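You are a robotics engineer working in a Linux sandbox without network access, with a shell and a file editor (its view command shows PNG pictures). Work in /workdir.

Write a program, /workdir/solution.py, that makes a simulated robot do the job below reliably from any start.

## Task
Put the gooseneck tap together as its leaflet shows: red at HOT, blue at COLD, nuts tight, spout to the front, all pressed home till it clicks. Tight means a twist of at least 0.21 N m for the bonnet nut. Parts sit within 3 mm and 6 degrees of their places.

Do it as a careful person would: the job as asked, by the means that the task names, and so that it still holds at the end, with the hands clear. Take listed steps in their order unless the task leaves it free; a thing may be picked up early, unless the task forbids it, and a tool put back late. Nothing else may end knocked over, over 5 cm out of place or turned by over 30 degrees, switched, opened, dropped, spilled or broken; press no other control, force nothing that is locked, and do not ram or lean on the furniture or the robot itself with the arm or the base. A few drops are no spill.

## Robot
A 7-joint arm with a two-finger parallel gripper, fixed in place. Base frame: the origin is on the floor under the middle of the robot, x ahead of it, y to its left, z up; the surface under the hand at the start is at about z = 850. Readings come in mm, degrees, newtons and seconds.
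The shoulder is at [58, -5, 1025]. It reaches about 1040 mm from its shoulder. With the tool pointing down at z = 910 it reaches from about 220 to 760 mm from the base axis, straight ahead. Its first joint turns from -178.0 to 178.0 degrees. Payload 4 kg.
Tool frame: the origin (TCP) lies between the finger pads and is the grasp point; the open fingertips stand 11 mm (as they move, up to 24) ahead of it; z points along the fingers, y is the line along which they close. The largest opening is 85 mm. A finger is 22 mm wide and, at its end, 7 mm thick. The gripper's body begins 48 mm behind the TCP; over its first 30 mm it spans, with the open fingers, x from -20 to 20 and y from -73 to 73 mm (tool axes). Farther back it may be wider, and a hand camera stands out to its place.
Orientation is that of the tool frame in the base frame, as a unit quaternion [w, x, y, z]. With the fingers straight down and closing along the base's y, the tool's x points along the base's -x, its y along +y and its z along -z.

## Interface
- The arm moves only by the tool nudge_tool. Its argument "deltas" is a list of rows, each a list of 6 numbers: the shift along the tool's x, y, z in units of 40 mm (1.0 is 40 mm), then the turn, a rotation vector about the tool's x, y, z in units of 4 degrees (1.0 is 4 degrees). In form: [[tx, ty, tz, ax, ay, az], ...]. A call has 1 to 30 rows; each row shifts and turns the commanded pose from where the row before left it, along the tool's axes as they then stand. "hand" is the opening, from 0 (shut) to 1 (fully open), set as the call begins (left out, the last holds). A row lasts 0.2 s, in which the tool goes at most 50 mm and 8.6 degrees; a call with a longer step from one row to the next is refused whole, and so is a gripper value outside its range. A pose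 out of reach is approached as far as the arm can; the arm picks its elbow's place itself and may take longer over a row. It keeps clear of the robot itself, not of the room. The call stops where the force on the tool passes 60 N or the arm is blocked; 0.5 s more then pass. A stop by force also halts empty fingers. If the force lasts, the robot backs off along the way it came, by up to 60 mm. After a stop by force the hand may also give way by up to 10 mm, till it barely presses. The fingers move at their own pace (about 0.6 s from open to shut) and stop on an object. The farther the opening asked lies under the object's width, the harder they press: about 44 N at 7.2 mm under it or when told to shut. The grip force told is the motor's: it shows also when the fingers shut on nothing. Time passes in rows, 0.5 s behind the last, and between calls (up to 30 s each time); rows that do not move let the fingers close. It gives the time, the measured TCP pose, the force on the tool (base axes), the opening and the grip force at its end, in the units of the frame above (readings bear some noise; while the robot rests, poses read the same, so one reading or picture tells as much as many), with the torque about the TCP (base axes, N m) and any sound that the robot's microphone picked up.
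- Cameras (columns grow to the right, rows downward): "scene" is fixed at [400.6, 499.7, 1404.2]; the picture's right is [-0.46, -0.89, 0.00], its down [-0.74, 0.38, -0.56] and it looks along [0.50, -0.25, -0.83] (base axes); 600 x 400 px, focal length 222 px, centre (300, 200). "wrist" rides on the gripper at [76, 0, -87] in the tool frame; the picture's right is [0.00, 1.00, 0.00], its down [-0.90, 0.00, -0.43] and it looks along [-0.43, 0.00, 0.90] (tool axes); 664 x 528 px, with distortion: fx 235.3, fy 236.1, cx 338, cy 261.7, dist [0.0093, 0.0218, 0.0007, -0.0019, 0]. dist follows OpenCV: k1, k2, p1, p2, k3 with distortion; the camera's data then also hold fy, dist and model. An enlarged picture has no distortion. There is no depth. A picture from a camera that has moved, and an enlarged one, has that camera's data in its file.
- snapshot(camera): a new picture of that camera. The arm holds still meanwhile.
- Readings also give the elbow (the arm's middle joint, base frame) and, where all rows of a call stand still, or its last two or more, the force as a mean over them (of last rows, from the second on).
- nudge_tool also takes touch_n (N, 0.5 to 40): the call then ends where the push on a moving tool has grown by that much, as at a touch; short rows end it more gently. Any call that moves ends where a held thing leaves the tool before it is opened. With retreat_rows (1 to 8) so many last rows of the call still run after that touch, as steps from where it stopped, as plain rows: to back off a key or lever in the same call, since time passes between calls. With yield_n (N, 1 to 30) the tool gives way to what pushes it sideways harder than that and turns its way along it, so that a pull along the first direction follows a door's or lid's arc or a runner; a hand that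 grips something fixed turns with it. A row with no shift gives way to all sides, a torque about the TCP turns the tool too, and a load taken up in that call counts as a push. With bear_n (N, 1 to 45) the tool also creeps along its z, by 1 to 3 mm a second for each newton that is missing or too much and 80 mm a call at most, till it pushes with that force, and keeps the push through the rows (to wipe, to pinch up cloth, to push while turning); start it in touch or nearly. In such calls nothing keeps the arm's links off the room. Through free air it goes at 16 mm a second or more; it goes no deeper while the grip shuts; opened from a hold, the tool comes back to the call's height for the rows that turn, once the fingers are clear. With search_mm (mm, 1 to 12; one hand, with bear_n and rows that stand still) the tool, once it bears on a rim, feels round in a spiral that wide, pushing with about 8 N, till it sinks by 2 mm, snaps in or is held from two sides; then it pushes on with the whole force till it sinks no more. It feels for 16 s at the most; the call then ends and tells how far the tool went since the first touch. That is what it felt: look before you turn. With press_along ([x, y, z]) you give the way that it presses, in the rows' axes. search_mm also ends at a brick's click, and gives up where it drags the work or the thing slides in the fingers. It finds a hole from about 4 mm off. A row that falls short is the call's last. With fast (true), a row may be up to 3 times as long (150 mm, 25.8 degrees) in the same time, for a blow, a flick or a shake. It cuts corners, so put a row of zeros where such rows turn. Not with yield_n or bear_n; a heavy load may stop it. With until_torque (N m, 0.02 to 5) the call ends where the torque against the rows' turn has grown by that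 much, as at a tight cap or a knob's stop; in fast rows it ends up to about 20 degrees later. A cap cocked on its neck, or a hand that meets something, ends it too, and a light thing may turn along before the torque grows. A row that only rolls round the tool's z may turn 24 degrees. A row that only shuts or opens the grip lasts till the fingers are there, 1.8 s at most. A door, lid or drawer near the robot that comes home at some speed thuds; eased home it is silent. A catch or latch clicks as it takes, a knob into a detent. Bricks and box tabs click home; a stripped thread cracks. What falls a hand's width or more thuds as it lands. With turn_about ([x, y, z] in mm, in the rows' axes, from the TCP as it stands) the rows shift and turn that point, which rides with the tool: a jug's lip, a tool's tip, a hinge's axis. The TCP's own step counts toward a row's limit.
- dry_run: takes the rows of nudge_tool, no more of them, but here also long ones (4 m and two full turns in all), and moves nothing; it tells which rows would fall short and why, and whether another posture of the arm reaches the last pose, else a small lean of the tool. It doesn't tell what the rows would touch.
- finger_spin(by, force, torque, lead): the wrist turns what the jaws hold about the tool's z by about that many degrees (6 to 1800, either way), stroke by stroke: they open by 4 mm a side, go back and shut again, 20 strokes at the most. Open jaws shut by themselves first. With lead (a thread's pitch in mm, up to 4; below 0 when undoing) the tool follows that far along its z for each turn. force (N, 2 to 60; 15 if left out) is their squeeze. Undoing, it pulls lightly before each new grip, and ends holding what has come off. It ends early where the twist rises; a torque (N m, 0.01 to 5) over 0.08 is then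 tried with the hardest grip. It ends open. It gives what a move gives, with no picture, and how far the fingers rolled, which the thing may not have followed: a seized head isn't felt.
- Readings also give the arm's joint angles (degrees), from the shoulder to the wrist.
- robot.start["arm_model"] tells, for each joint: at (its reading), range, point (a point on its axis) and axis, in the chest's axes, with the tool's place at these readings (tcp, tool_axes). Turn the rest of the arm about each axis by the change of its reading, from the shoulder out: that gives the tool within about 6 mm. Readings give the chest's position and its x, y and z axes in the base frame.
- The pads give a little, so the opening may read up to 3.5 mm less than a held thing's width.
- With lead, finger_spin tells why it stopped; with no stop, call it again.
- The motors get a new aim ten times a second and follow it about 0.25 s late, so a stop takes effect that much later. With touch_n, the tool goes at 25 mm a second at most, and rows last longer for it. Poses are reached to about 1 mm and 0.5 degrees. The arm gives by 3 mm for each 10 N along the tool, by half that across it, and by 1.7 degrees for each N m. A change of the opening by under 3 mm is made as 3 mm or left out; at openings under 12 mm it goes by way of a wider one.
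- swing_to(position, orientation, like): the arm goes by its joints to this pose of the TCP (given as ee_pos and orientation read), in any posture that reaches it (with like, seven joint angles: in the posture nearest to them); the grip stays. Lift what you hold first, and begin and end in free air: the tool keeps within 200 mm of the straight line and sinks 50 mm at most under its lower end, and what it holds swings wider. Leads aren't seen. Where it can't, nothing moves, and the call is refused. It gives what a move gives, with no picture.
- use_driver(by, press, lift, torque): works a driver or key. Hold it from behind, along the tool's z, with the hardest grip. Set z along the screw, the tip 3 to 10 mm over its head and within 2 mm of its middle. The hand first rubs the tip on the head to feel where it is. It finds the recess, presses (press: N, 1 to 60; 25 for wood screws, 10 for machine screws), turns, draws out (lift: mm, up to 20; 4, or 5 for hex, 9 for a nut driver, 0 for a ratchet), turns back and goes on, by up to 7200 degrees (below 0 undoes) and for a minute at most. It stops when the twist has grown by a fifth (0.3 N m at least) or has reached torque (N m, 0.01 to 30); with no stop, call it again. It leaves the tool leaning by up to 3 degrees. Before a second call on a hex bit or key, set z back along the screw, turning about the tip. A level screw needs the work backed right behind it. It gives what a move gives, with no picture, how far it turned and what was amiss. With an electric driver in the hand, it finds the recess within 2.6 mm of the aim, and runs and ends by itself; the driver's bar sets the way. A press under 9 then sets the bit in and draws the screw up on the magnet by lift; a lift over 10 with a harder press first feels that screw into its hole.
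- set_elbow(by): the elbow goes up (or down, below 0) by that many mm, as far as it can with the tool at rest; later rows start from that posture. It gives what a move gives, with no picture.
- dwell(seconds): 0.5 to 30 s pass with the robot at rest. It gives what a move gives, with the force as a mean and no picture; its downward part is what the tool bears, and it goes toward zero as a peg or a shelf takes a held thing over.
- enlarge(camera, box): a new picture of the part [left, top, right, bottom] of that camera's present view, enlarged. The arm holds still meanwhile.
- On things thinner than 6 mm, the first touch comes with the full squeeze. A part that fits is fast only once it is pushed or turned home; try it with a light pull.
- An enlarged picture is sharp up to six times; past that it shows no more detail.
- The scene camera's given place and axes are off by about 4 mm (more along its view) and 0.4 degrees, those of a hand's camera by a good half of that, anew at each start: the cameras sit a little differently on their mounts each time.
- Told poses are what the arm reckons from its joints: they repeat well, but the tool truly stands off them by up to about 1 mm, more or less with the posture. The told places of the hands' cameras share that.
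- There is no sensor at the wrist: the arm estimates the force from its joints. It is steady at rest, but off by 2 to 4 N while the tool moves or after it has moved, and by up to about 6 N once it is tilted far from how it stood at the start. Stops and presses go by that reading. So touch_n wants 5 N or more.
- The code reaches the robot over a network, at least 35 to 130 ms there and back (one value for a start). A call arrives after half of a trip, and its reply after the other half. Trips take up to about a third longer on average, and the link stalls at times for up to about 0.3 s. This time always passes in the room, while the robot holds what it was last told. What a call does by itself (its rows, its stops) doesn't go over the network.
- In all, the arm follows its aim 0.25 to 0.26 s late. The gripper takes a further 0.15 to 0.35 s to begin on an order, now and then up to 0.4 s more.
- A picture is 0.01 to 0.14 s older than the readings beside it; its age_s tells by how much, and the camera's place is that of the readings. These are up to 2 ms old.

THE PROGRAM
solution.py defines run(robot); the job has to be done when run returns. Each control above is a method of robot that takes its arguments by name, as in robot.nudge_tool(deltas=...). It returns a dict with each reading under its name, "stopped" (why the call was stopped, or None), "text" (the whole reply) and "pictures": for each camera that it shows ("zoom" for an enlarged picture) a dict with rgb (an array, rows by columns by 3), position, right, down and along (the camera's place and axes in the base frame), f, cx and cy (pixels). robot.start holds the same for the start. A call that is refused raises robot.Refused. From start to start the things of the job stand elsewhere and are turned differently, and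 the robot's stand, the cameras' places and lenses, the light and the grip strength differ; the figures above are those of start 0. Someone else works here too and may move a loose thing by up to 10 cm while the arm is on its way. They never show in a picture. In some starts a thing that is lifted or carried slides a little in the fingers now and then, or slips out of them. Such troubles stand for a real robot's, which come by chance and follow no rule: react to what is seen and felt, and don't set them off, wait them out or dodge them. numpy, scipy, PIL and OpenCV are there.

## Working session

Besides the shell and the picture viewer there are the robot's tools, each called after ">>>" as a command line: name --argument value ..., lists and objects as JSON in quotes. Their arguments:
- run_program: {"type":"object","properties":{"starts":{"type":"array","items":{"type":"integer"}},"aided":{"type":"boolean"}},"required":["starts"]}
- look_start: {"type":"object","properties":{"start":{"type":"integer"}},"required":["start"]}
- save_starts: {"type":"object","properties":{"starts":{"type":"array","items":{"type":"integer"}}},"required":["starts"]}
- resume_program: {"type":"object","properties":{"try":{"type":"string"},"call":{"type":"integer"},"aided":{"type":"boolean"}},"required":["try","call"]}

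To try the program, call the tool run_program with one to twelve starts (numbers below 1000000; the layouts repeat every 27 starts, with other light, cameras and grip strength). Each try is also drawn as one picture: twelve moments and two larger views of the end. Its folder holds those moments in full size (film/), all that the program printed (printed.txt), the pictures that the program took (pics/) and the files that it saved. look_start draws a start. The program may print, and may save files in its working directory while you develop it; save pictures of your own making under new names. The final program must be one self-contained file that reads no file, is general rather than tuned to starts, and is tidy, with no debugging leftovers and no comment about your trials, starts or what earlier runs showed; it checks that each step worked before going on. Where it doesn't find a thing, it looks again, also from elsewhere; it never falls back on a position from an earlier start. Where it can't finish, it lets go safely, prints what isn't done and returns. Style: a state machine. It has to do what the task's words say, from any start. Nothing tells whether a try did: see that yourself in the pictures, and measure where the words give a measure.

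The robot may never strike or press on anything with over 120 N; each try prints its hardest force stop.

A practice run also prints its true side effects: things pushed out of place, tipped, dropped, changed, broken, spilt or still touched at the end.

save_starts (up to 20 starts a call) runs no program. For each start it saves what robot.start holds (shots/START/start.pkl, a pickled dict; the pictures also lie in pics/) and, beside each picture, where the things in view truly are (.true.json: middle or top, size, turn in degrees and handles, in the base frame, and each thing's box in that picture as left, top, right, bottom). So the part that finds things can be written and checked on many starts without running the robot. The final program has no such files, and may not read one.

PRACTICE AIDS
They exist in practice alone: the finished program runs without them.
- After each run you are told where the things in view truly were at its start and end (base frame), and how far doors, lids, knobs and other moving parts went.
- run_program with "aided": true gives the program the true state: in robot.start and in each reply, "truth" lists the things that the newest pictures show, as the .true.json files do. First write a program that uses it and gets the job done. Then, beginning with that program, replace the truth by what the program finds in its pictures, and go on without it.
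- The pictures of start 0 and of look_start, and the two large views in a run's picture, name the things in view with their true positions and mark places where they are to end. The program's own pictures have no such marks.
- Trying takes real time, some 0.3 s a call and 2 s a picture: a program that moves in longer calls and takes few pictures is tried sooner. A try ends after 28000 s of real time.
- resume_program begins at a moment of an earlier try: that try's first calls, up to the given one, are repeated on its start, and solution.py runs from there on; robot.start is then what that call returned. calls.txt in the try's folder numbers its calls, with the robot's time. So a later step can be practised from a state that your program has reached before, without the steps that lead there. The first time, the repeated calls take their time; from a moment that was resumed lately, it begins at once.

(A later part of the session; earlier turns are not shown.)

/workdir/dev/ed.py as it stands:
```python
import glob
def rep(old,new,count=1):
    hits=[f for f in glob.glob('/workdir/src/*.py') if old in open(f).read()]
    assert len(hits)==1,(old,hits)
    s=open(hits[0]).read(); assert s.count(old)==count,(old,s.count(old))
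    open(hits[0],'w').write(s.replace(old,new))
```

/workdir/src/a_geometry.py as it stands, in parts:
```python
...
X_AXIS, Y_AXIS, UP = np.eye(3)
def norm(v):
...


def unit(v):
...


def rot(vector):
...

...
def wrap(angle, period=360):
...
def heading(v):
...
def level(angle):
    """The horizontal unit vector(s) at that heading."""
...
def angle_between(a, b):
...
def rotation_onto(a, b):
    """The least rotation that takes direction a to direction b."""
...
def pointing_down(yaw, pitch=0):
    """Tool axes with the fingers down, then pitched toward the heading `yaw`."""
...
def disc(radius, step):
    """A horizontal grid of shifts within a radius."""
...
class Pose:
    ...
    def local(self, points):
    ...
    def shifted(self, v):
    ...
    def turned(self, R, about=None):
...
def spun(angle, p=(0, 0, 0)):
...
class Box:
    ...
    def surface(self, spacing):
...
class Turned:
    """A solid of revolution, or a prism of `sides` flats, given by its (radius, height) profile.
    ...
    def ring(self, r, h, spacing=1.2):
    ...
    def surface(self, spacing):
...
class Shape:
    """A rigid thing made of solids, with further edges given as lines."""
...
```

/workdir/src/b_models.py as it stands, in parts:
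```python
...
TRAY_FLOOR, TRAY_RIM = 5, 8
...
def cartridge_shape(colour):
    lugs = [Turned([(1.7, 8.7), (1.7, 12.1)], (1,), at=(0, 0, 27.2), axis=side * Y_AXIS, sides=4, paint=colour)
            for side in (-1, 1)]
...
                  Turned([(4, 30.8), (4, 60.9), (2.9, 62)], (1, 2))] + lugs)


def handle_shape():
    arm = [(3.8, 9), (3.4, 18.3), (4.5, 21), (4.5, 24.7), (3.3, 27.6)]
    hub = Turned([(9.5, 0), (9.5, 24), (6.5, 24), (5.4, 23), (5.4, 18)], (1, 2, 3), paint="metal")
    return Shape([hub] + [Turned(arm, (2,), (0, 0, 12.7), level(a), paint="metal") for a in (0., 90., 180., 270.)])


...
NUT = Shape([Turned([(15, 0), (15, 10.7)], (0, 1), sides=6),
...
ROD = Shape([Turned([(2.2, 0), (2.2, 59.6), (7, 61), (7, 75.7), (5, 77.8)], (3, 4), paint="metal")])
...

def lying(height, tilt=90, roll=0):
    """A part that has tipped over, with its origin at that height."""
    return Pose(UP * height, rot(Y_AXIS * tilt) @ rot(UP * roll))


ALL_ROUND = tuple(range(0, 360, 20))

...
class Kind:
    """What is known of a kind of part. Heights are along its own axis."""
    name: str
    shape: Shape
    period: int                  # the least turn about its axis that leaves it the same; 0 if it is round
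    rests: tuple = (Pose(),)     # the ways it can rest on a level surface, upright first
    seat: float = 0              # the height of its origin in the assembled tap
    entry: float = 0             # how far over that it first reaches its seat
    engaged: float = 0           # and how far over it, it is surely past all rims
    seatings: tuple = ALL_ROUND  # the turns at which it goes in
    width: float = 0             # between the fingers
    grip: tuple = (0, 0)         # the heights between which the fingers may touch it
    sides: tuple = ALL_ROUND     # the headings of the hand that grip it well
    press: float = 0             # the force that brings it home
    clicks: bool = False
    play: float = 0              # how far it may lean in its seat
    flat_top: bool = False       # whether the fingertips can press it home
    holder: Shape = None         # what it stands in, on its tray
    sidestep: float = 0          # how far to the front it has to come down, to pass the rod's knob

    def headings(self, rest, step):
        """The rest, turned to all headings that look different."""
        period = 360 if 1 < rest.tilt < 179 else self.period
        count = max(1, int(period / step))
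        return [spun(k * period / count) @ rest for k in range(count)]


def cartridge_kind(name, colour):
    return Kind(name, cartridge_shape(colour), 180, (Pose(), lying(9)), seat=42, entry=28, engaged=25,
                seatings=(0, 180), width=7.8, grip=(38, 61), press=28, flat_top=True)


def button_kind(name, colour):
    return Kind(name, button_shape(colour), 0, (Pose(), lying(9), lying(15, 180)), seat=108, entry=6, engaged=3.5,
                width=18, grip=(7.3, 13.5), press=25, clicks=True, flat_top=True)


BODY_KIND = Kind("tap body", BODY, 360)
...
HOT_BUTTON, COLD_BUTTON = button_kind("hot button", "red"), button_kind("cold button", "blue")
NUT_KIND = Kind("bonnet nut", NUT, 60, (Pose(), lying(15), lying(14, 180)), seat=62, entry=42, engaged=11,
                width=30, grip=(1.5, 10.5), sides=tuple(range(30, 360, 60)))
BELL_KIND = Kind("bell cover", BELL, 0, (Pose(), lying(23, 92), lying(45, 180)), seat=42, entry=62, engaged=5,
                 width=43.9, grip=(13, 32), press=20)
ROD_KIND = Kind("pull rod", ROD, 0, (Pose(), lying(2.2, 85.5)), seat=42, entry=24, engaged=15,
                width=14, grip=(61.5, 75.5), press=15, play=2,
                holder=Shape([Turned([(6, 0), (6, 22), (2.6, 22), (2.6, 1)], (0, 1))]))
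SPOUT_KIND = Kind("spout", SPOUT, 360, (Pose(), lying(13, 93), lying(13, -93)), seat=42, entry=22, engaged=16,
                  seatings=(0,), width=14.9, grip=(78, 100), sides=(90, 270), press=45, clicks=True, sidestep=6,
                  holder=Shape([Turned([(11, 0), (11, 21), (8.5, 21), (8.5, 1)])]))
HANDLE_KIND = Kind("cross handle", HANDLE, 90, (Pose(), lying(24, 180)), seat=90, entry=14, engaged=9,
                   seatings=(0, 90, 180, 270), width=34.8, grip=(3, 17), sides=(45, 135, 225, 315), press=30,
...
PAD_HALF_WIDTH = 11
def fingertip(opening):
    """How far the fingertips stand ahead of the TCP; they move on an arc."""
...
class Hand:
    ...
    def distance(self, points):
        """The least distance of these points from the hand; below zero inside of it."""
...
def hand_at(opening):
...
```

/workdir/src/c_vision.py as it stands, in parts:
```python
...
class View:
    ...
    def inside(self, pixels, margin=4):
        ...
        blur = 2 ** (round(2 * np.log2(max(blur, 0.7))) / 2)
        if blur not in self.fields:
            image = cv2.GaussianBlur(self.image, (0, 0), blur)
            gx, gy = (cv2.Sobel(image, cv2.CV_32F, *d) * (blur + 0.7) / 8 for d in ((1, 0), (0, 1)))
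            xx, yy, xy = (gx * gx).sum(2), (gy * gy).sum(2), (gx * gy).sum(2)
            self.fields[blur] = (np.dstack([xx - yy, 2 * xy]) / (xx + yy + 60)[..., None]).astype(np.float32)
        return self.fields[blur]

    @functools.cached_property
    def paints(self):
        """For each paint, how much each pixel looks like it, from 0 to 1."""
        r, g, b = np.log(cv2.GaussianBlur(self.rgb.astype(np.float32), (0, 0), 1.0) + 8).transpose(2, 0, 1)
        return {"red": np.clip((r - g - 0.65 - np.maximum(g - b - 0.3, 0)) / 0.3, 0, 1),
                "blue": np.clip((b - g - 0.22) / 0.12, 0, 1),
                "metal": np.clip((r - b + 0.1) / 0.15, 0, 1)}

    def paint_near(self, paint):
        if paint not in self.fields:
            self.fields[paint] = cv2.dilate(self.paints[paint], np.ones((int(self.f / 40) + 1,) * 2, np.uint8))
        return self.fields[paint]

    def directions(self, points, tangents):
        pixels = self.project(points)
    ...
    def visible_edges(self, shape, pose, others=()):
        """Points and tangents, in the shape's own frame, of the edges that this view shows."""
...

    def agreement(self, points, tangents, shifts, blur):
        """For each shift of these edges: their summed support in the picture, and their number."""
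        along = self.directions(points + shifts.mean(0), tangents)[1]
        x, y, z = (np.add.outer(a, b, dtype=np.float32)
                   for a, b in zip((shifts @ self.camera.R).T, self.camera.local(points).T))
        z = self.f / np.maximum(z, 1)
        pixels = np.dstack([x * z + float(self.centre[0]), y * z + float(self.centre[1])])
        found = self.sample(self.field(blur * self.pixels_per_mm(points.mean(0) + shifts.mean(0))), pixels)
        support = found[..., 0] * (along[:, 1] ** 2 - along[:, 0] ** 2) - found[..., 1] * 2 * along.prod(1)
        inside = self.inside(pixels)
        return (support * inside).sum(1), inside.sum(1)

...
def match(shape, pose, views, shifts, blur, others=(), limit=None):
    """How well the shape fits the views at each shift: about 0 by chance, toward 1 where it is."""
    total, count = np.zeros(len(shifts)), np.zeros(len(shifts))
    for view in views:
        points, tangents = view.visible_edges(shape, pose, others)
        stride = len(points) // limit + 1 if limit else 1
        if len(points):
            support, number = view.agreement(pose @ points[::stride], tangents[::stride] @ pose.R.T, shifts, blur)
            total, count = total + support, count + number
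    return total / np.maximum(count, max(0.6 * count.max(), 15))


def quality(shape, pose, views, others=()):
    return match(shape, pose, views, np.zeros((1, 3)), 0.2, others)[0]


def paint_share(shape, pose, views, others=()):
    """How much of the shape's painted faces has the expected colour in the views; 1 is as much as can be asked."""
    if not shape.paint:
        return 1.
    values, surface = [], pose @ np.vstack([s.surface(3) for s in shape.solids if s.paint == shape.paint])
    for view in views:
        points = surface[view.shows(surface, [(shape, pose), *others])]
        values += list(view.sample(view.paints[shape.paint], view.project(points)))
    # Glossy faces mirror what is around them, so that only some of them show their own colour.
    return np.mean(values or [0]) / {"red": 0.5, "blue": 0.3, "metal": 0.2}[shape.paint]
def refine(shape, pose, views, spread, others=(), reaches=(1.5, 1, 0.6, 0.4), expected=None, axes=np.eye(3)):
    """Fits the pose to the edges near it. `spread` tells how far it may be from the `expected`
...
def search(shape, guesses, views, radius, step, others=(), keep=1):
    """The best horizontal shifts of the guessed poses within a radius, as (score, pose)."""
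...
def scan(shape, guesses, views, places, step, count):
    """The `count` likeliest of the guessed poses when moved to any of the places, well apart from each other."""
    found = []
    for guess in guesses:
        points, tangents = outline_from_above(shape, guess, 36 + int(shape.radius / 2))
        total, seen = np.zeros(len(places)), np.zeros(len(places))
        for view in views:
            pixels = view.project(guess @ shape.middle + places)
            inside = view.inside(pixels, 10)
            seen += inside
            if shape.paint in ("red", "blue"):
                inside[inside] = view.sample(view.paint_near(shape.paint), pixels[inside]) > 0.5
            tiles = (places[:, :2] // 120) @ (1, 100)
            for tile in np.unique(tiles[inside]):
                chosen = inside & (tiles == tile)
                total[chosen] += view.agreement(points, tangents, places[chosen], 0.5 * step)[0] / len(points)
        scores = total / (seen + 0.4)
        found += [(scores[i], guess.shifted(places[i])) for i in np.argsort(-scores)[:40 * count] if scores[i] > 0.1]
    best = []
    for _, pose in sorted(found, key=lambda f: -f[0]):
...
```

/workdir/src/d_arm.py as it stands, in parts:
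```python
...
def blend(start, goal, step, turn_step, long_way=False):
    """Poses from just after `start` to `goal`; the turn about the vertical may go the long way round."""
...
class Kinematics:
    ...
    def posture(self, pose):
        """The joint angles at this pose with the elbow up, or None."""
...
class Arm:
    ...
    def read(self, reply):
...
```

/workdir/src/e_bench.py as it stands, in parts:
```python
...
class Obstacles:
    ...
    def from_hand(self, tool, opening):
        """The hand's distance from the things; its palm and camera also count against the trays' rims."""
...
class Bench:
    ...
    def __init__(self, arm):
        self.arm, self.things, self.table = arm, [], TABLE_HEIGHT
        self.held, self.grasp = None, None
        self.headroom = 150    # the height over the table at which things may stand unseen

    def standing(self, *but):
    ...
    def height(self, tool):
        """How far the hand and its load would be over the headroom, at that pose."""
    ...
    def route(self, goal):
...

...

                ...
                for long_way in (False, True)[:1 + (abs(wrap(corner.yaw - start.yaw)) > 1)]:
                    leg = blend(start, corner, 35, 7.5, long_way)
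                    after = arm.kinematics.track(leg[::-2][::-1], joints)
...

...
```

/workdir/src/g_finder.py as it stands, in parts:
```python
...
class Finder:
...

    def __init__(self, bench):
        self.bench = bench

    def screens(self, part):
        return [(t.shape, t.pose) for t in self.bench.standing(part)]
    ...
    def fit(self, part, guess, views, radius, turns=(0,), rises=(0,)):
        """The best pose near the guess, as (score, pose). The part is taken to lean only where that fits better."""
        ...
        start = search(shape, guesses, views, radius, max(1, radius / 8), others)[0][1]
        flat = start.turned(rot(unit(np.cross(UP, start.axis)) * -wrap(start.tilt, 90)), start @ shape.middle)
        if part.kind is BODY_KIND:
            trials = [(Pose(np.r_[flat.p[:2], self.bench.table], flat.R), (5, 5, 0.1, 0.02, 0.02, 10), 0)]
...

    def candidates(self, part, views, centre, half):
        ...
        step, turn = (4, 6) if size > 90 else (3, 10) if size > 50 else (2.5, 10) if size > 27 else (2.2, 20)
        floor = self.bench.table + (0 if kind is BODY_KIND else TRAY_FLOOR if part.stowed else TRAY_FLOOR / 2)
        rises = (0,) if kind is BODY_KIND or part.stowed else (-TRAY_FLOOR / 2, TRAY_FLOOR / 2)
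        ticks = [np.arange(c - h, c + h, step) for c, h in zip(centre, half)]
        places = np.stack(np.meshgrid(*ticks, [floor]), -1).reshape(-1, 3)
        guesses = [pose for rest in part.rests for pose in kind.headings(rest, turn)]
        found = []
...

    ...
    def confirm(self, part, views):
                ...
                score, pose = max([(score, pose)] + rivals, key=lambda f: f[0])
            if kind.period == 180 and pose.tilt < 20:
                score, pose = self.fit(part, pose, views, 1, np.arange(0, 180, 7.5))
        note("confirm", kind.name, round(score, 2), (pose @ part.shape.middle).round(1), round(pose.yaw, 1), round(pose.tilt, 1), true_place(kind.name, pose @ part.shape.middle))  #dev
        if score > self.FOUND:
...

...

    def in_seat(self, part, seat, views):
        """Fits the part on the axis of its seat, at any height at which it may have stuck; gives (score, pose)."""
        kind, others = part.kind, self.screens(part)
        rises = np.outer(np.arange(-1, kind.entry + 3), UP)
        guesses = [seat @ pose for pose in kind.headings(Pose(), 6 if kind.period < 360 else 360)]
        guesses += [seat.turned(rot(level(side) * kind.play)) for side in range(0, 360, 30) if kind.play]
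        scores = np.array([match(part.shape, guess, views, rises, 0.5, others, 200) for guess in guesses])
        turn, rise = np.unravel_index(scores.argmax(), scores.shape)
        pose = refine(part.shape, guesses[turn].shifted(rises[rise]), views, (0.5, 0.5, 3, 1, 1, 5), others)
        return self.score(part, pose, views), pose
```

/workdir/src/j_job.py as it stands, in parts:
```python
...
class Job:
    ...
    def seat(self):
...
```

View /workdir/dev/m1.png

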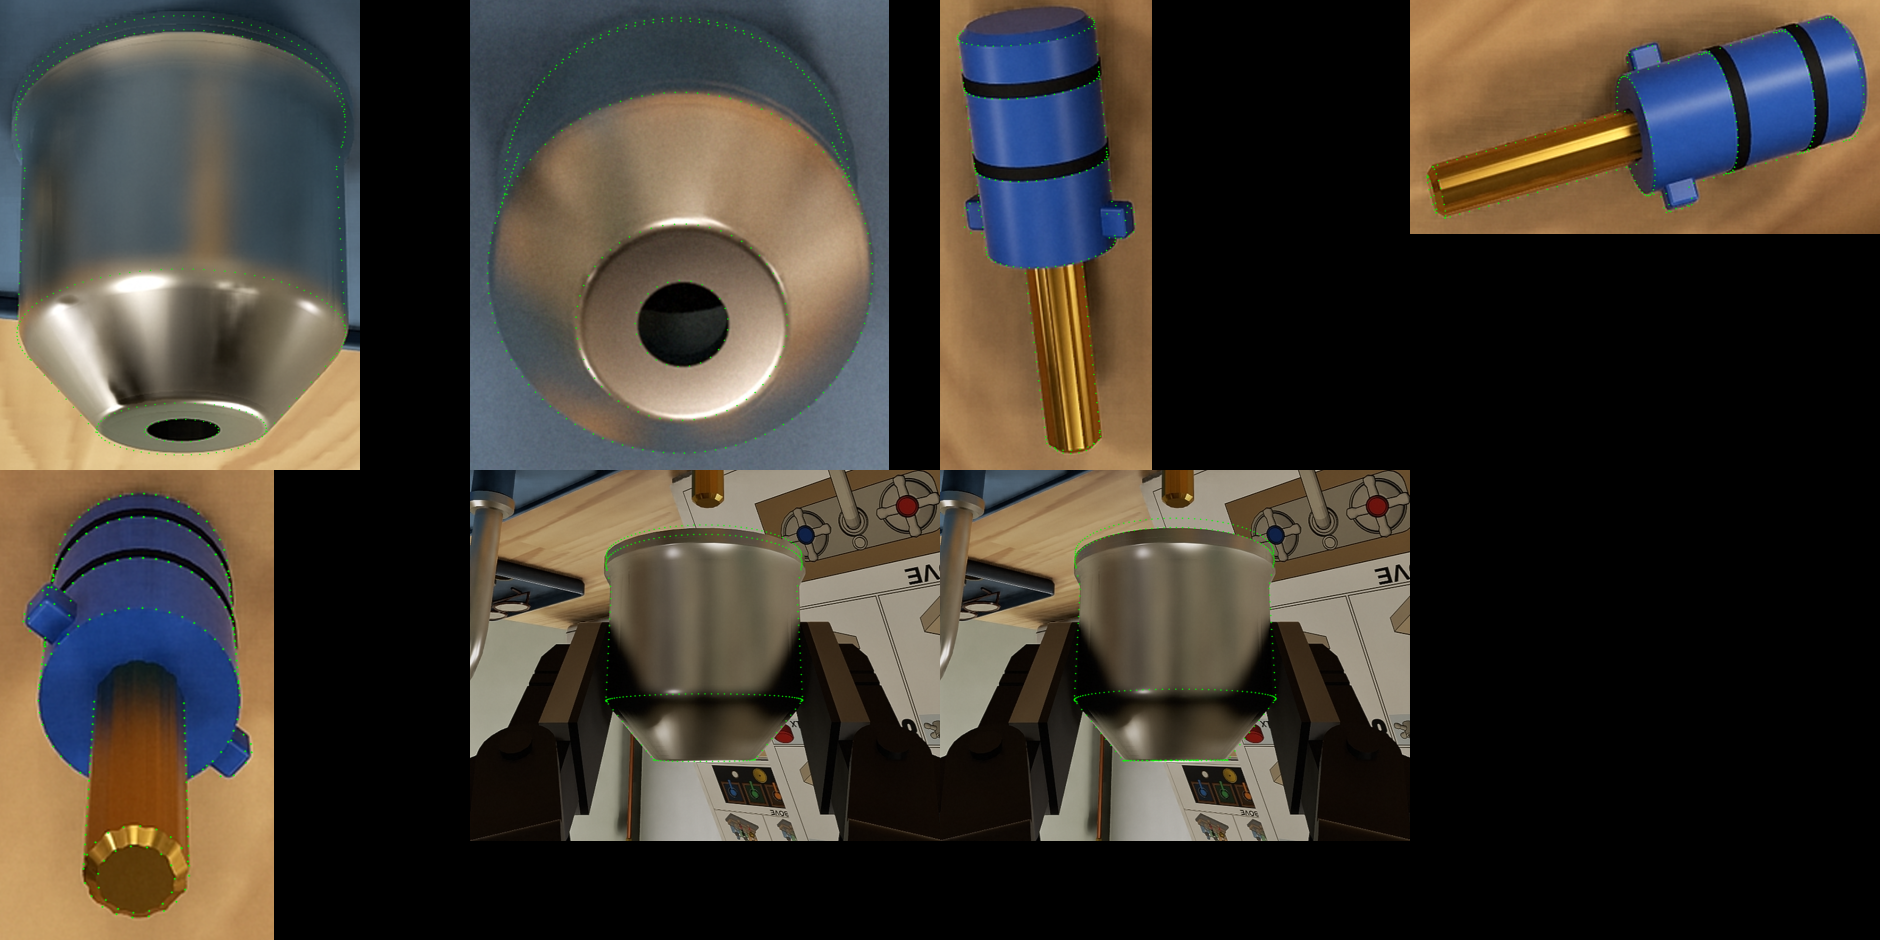

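```bash
cd /workdir/dev; cat > /workdir/src/h_planner.py <<'E'


# ---------------------------------------------------------------------------------------------
# Choosing grips
# ---------------------------------------------------------------------------------------------

Plan = collections.namedtuple("Plan", "cost grip opening direct")


class Planner:
    """A grip is the tool's pose in the part's frame. The hand always comes straight down to it."""
    STEEPEST = 62    # the most that the hand may be pitched close to the table

    def __init__(self, bench):
        self.bench, self.kinematics = bench, bench.arm.kinematics

    def strain(self, tool, opening, obstacles):
        """How awkward it is to come down to this pose: 0 if easy, infinite if it can't be done."""
        room = min(obstacles.from_hand(tool.shifted(UP * rise), opening) for rise in (0, 20, 45, 80))
        if room < 1:
            return np.inf
        margin = min(self.kinematics.margin(self.kinematics.posture(tool.shifted(UP * rise))) for rise in (0, 85))
        return np.inf if margin < 7 else max(0, 25 - margin) + 4 * max(0, 9 - room)

    def handiest(self, tools, opening, obstacles):
        """The indices of those tool poses that can be reached, the handiest first."""
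        costs = [self.strain(tool, opening, obstacles) + 0.02 * abs(wrap(tool.yaw - self.bench.arm.tool.yaw))
                 for tool in tools]
        return [i for i in np.argsort(costs) if costs[i] < np.inf]

    @staticmethod
    def sides(part):
        """The headings of the hand, in the part's frame, at which the fingers can close on it level."""
        kind, high_side = part.kind, heading(part.pose.R[2])
        if not 14 < part.pose.tilt < 166:
            return kind.sides
        return [side for side in (high_side, high_side + 180) if kind.sides is ALL_ROUND] or [
            side for side in kind.sides + kind.spare_sides if abs(wrap(side - high_side, 180)) < 16]

    def grip(self, part, side, pitch, rest, drop):
        """The grip from that direction at which the pads cover most of the part, or None. The fingertips stay
        off the surface it lies on, and reach at most `drop` under zero when it is brought to the pose `rest`."""
        kind, R = part.kind, pointing_down(side, pitch)
        if angle_between(part.pose.R @ R[:, 2], -UP) > self.STEEPEST:
            return None
        tip = fingertip(kind.width)
        across, depth = (g.ravel() for g in np.meshgrid(np.arange(-14, 14.1, 1), np.arange(-3, 14.1, 0.5)))
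        places = UP * np.mean(kind.grip) - np.outer(across, R[:, 0]) - np.outer(tip - depth, R[:, 2])
        corners = places[:, None] + np.array([(-PAD_HALF_WIDTH, 0, tip), (PAD_HALF_WIDTH, 0, tip)]) @ R.T
        on_pad = (np.outer(np.linspace(*kind.grip, 9), UP) - places[:, None]) @ R
        margins = np.minimum(PAD_HALF_WIDTH - np.abs(on_pad[..., 0]), tip - on_pad[..., 2])
        contact = np.clip(margins / 3, 0, 1).mean(1) * np.ptp(kind.grip)
        under = np.maximum(-(rest @ corners)[..., 2].min(1), 0)
        allowed = (under <= drop + 0.01) & ((part.pose @ corners)[..., 2].min(1) > part.points[:, 2].min() + 1.2)
        merit = contact - 0.3 * under - 0.05 * np.hypot(across, depth - 8)
        merit[~allowed | (contact < 2.5)] = -np.inf
        grip = Pose(places[merit.argmax()], R)
        clear = hand_at(round(kind.width + 7)).distance(grip.local(kind.shape.surface)) > 0.5
        return grip if clear and merit.max() > -np.inf else None

    def plan(self, part, grip, obstacles, cost, direct):
        """The plan to take the part by this grip, with the fingers as wide as there is room for."""
        tool, width = part.pose @ grip, part.kind.width
        cost += sum(60 * (tool.R.T @ failed)[1, 1] ** 20 * max(tool.axis @ failed[:, 2], 0) ** 6
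                    for failed in part.failed_grips)
        cost += 0.02 * abs(wrap(tool.yaw - self.bench.arm.tool.yaw))
        return min((Plan(cost + self.strain(tool, width + spare, obstacles) + extra, grip, width + spare, direct)
                    for spare, extra in ((13, 0), (7, 6))), key=lambda plan: plan.cost)

    def plans_to_seat(self, part, seat, obstacles):
        """Grips by which the part can be put straight into its seat. The more they lean, the less exact they are."""
        kind, plans, at_seat = part.kind, [], {}
        for lean in (0, 12, 24, 36, 48, 60, 70, 80, 90):
            if min([plan.cost for plan in plans], default=np.inf) < lean ** 2 / 16:
                break
            for pitch, side in itertools.product({-lean, lean}, self.sides(part)):
                grip = self.grip(part, side, pitch, Pose(-UP * kind.grip[0]), 0)
                if grip is None:
                    continue
                keys = [(pitch, round(side + turn) % 360) for turn in kind.seatings]
                for key, turn in zip(keys, kind.seatings):
                    if key not in at_seat:
                        at_seat[key] = self.strain(seat @ spun(turn) @ grip, kind.width + 7, obstacles)
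                cost = lean ** 2 / 16 + min(at_seat[key] for key in keys)
                if cost < np.inf:
                    plans.append(self.plan(part, grip, obstacles, cost, True))
        return plans

    @staticmethod
    def laid(kind, grip, tilt):
        """The part's pose when the hand pitches it to that tilt and it touches a floor at zero."""
        pitch = np.degrees(np.arctan2(-grip.R[2, 0], -grip.R[2, 2]))
        pose = Pose((0, 0, 0), pointing_down(0, pitch - np.copysign(tilt, pitch)) @ grip.R.T)
        return pose.shifted(-np.r_[(pose @ kind.shape.middle)[:2], (pose @ kind.shape.surface)[:, 2].min()])

    def releases(self, part, grip, tilt):
        """Tool poses that set the part down at that tilt, on any of the bench's spots."""
        tool = self.laid(part.kind, grip, tilt) @ grip
        if 180 - tool.tilt > self.STEEPEST:
            return []
        tool = tool.shifted(UP * max(0, 1.2 - (tool @ hand_at(round(part.kind.width)).corners)[:, 2].min()))
        spots = [spot for spot in self.bench.spots if part.pose.tilt > 20 or norm((spot - part.middle)[:2]) > 40]
        obstacles = self.bench.obstacles(part)
        spots = [spot for spot in spots if obstacles.tree.query(spot + UP * 10)[0] > part.shape.radius + 5]
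        spots = sorted(spots, key=lambda spot: norm(spot[:2] - self.bench.HOME.p[:2]))[:5]
        return [spun(yaw, spot) @ tool for spot in spots for yaw in range(0, 360, 30)]

    def plans_to_set_down(self, part, obstacles, toll):
        """Grips by which the part can be set down nearer to upright than it is, or upright at a handier spot."""
        kind, now, plans, at_spot = part.kind, part.pose.tilt, [], {}
        for tilt, lean in itertools.product(kind.releases, (0, 12, 24, 36, 45, 53, 60)):
            base = toll + tilt / 2 + lean ** 2 / 100
            if tilt > max(now - 35, 0) or min([plan.cost for plan in plans], default=np.inf) < base:
                continue
            pitches = {round(sign * (now + way * lean)) for sign in (-1, 1) for way in (-1, 1)}
            for pitch, side in itertools.product([p for p in pitches if abs(p) - tilt <= self.STEEPEST], self.sides(part)):
                rest = self.laid(kind, Pose((0, 0, 0), pointing_down(side, pitch)), tilt)
                grip = self.grip(part, side, pitch, rest.shifted(-UP * 1.2), 7 if tilt else 1)
                if grip is None:
                    continue
                if (pitch, tilt) not in at_spot:
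                    at_spot[pitch, tilt] = min([self.strain(tool, kind.width + 10, obstacles)
                                                for tool in self.releases(part, grip, tilt)], default=np.inf)
                cost = base + (abs(pitch) - tilt) ** 2 / 100 + at_spot[pitch, tilt]
                if cost < np.inf:
                    plans.append(self.plan(part, grip, obstacles, cost, False))
        return plans

    def plans(self, part, seat, toll):
        """All ways to take the part, the handiest first. `toll` is the cost of setting it down on the way."""
        obstacles = self.bench.obstacles(part)
        plans = self.plans_to_seat(part, seat, obstacles)
        if min([plan.cost for plan in plans], default=np.inf) > toll:
            plans += self.plans_to_set_down(part, obstacles, toll)
        return sorted((plan for plan in plans if plan.cost < np.inf), key=lambda plan: plan.cost)
E
python3 - <<'E'
from ed import rep
# ---- models
rep("""    return Shape([Turned([(8, 0), (9, 1), (9, 30.8)], (2,), paint=colour),
""","""    return Shape([Turned([(8, 0), (9, 1), (9, 7.8), (9, 18.8), (9, 30.8)], (1, 2, 3, 4), paint=colour),
""")
rep("""    hub = Turned([(9.5, 0), (9.5, 24), (6.5, 24), (5.4, 23), (5.4, 18)], (1, 2, 3), paint="metal")""",
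"""    hub = Turned([(4.2, 13), (4.2, 0), (9.5, 0), (9.5, 24), (6.5, 24), (5.4, 23), (5.4, 18)], (1, 2, 3, 4, 5), paint="metal")""")
rep("""BELL = Shape([Turned([(23, 0), (21.7, 3), (21.7, 32.4), (10.9, 45), (4.8, 45), (4.8, 40)], (2, 3, 4), paint="metal")])""",
"""BELL = Shape([Turned([(4.8, 42), (9, 42), (19.5, 31), (19.5, 0), (23.2, 0), (23.2, 2.9), (21.7, 5), (21.7, 32.4), (10.9, 45),
                      (4.8, 45), (4.8, 42)], (3, 4, 7, 8, 9), paint="metal")])""")
rep("""             Turned([(14.8, 10.7), (14.8, 14.3), (5, 14.3), (5, 10.8)], (1, 2), paint="metal")])""",
"""             Turned([(14.8, 10.7), (14.8, 14.3), (5, 14.3), (5, 10.8)], (1, 2), paint="metal")],
            [Turned([(12.5, 0), (12.5, 1)]).ring(12.5, 0)])""")
rep('''def lying(height, tilt=90, roll=0):
    """A part that has tipped over, with its origin at that height."""
    return Pose(UP * height, rot(Y_AXIS * tilt) @ rot(UP * roll))


''','')
rep("""    rests: tuple = (Pose(),)     # the ways it can rest on a level surface, upright first
""","""    tumbles: tuple = ()          # the tilts and rolls at which it can come to rest, other than upright
    releases: tuple = ()         # the tilts at which it may be let go, to settle upright or on its side
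""")
rep("""    press: float = 0 ""","""    spare_sides: tuple = ()      # and those that will do when it lies on its side
    press: float = 0 """)
rep("    play: float = 0              # how far it may lean in its seat","    play: float = 0              # how far its top may lean off the axis of its seat")
rep('''    def headings(self, rest, step):''','''    @functools.cached_property
    def rests(self):
        """The poses in which it can rest on a floor at zero, upright first."""
        poses = [Pose((0, 0, 0), rot(Y_AXIS * tilt) @ rot(UP * roll)) for tilt, roll in ((0, 0),) + self.tumbles]
        return [pose.shifted(-UP * (pose @ self.shape.surface)[:, 2].min()) for pose in poses]

    def headings(self, rest, step):''')
rep("180, (Pose(), lying(9)), seat=42","180, ((90, 0),), (0,), seat=42")
rep("0, (Pose(), lying(9), lying(15, 180)), seat=108","0, ((90, 0), (180, 0)), (0, 90), seat=108")
rep("""60, (Pose(), lying(15), lying(14, 180)), seat=62, entry=42, engaged=11,
                width=30, grip=(1.5, 10.5), sides=tuple(range(30, 360, 60)))""","""60, ((90, 0), (180, 0)), (0, 25, 45, 90), seat=62, entry=42, engaged=11,
                width=30, grip=(1.5, 10.5), sides=tuple(range(30, 360, 60)), spare_sides=tuple(range(0, 360, 60)))""")
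rep("0, (Pose(), lying(23, 92), lying(45, 180)), seat=42","0, ((92, 0), (131, 0), (180, 0)), (0, 20, 90), seat=42")
rep("grip=(13, 32), press=20)","grip=(10, 32), press=20, play=1)")
rep("0, (Pose(), lying(2.2, 85.5)), seat=42","0, ((94.5, 0),), seat=42".replace("94.5","85.5").replace("85.5","94.5"))
rep("play=2,","play=4.5,")
rep("360, (Pose(), lying(13, 93), lying(13, -93)), seat=42","360, ((93, 0), (93, 180)), seat=42")
rep("sides=(90, 270), press=45, clicks=True, sidestep=6,","sides=(90, 270), spare_sides=(0, 180),\n                  press=45, clicks=True, sidestep=6,")
rep("90, (Pose(), lying(24, 180)), seat=90","90, ((40, 45), (145, 45), (180, 0)), (0, 35, 68), seat=90")
# ---- vision
rep('''def quality(shape, pose, views, others=()):
    return match(shape, pose, views, np.zeros((1, 3)), 0.2, others)[0]
''','''def quality(shape, pose, views, others=()):
    """How well the shape fits the views just there. Its edges have to fit in all directions, which
    keeps a mere straight line from passing for a long part."""
    total, count = np.zeros(6), np.zeros(6)
    for view in views:
        points, tangents = view.visible_edges(shape, pose, others)
        if len(points):
            points, tangents = pose @ points, tangents @ pose.R.T
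            shares = (tangents @ level(np.arange(0, 180, 30)).T) ** 4
            total += view.support(points, tangents, np.zeros((1, 3)), 0.2)[0][0] @ shares
            count += shares.sum(0)
    return min(total.sum() / max(count.sum(), 30), 0.15 + (total / np.maximum(count, 2)).min())
''')
rep('''    def agreement(self, points, tangents, shifts, blur):
        """For each shift of these edges: their summed support in the picture, and their number."""''','''    def support(self, points, tangents, shifts, blur):
        """For each shift and each of these edge points: how much the picture has such an edge, and whether it is in it."""''')
rep("        return (support * inside).sum(1), inside.sum(1)","        return support * inside, inside")
rep("""            support, number = view.agreement(pose @ points[::stride], tangents[::stride] @ pose.R.T, shifts, blur)
            total, count = total + support, count + number""","""            support, inside = view.support(pose @ points[::stride], tangents[::stride] @ pose.R.T, shifts, blur)
            total, count = total + support.sum(1), count + inside.sum(1)""")
rep("view.agreement(points, tangents, places[chosen], 0.5 * step)[0] / len(points)","view.support(points, tangents, places[chosen], 0.5 * step)[0].mean(1)")
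# ---- finder
s=open('/workdir/src/g_finder.py').read()
a=s.index('    def in_seat')
s=s[:a]+'''    def in_seat(self, part, seat, views):
        """Fits the part in its seat, at any height at which it may have stuck; gives (score, pose)."""
        kind, others, top = part.kind, self.screens(part), part.shape.surface[:, 2].max()
        shifts = np.vstack([disc(kind.play, 1) + UP * rise for rise in range(-1, kind.entry + 3)])
        guesses = [seat @ pose for pose in kind.headings(Pose(), 6 if kind.period < 360 else 360)]
        scores = np.array([match(part.shape, guess, views, shifts, 0.5, others, 200) for guess in guesses])
        turn, best = np.unravel_index(scores.argmax(), scores.shape)
        x, y, rise = shifts[best]
        pose = guesses[turn].shifted(UP * rise).turned(rotation_onto(UP, np.array([x, y, top])))
        pose = refine(part.shape, pose, views, (0.5, 0.5, 3, 1, 1, 5), others)
        return self.score(part, pose, views), pose
'''
open('/workdir/src/g_finder.py','w').write(s)
rep("""        floor = self.bench.table + (0 if kind is BODY_KIND else TRAY_FLOOR if part.stowed else TRAY_FLOOR / 2)
""","""        floor = self.bench.table + (0 if kind is BODY_KIND else TRAY_FLOOR if part.stowed else TRAY_FLOOR / 2)
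""")
rep("""        guesses = [pose for rest in part.rests""","""        if not part.upright and self.body.pose is not None and part is not self.body:
            x, y, _ = np.abs(self.body.pose.local(places)).T
            places[:, 2] = np.select([(x < 78) & (y < 26), (x < 95) & (y < 45)], self.bench.table + np.array([40, 28]), floor)
        guesses = [pose for rest in part.rests""")
rep("""    def __init__(self, bench):
        self.bench = bench

    def screens""","""    def __init__(self, bench, body):
        self.bench, self.body = bench, body

    def screens""")
rep("""            if kind.period == 180 and pose.tilt < 20:
                score, pose = self.fit(part, pose, views, 1, np.arange(0, 180, 7.5))
""","""            if kind.period == 180:
                rolled = [pose @ spun(roll) for roll in np.arange(0, 180, 7.5)]
                score, pose = self.fit(part, search(part.shape, rolled, views, 0.5, 0.5, self.screens(part))[0][1], views, 1)
""")
rep("""        flat = start.turned(rot(unit(np.cross(UP, start.axis)) * -wrap(start.tilt, 90)), start @ shape.middle)
""","""        lean = min((start.tilt - rest.tilt for rest in part.kind.rests), key=abs)
        flat = start.turned(rot(unit(np.cross(UP, start.axis)) * -lean), start @ shape.middle)
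""")
# ---- bench
rep("""        self.held, self.grasp = None, None
""","""        self.held, self.grasp = None, None
        self.spots = []        # level places that parts have been taken from
""")
rep("leg = blend(start, corner, 35, 7.5, long_way)","leg = blend(start, corner, 24 if self.held else 35, 7.5, long_way)")
E
grep -n "spots\|plan\.\|plans\|Finder(" ../src/j_job.py | cut -c1-140
```

```text
19:        self.eye, self.finder, self.planner = Eye(self.arm, self.bench), Finder(self.bench), Planner(self.bench)
24:        self.spots = []      # level places that parts have been taken from
207:        plans = self.planner.plans_to_seat(part, self.seat)
208:        if not plans and part.pose.tilt > 45:
209:            plans = self.planner.plans_to_turn(part, self.spots[-6:] + [np.r_[part.middle[:2], part.points[:, 2].min()]])
210:        for self.plan in plans[:6]:
211:            arm.set_hand(self.plan.opening)
212:            if bench.travel(bench.above(part.pose @ self.plan.grip)):
216:        grip = self.plan.grip
217:        note("plan", round(self.plan.cost), grip.p, round(grip.yaw), round(180 - grip.tilt), self.plan.opening, self.plan.goal and self.
237:            self.spots.append(part.pose.p)
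241:        return State.INSERT if self.plan.goal is None else State.SET_DOWN
245:        tool = self.plan.goal @ self.plan.grip
251:        self.part.pose = self.part.pose.shifted(UP * (self.plan.goal.p[2] - self.part.pose.p[2]))
373:            return State.INSERT if self.plan.goal is None else State.SET_DOWN
387:                tool = self.part.pose @ self.plan.grip
```

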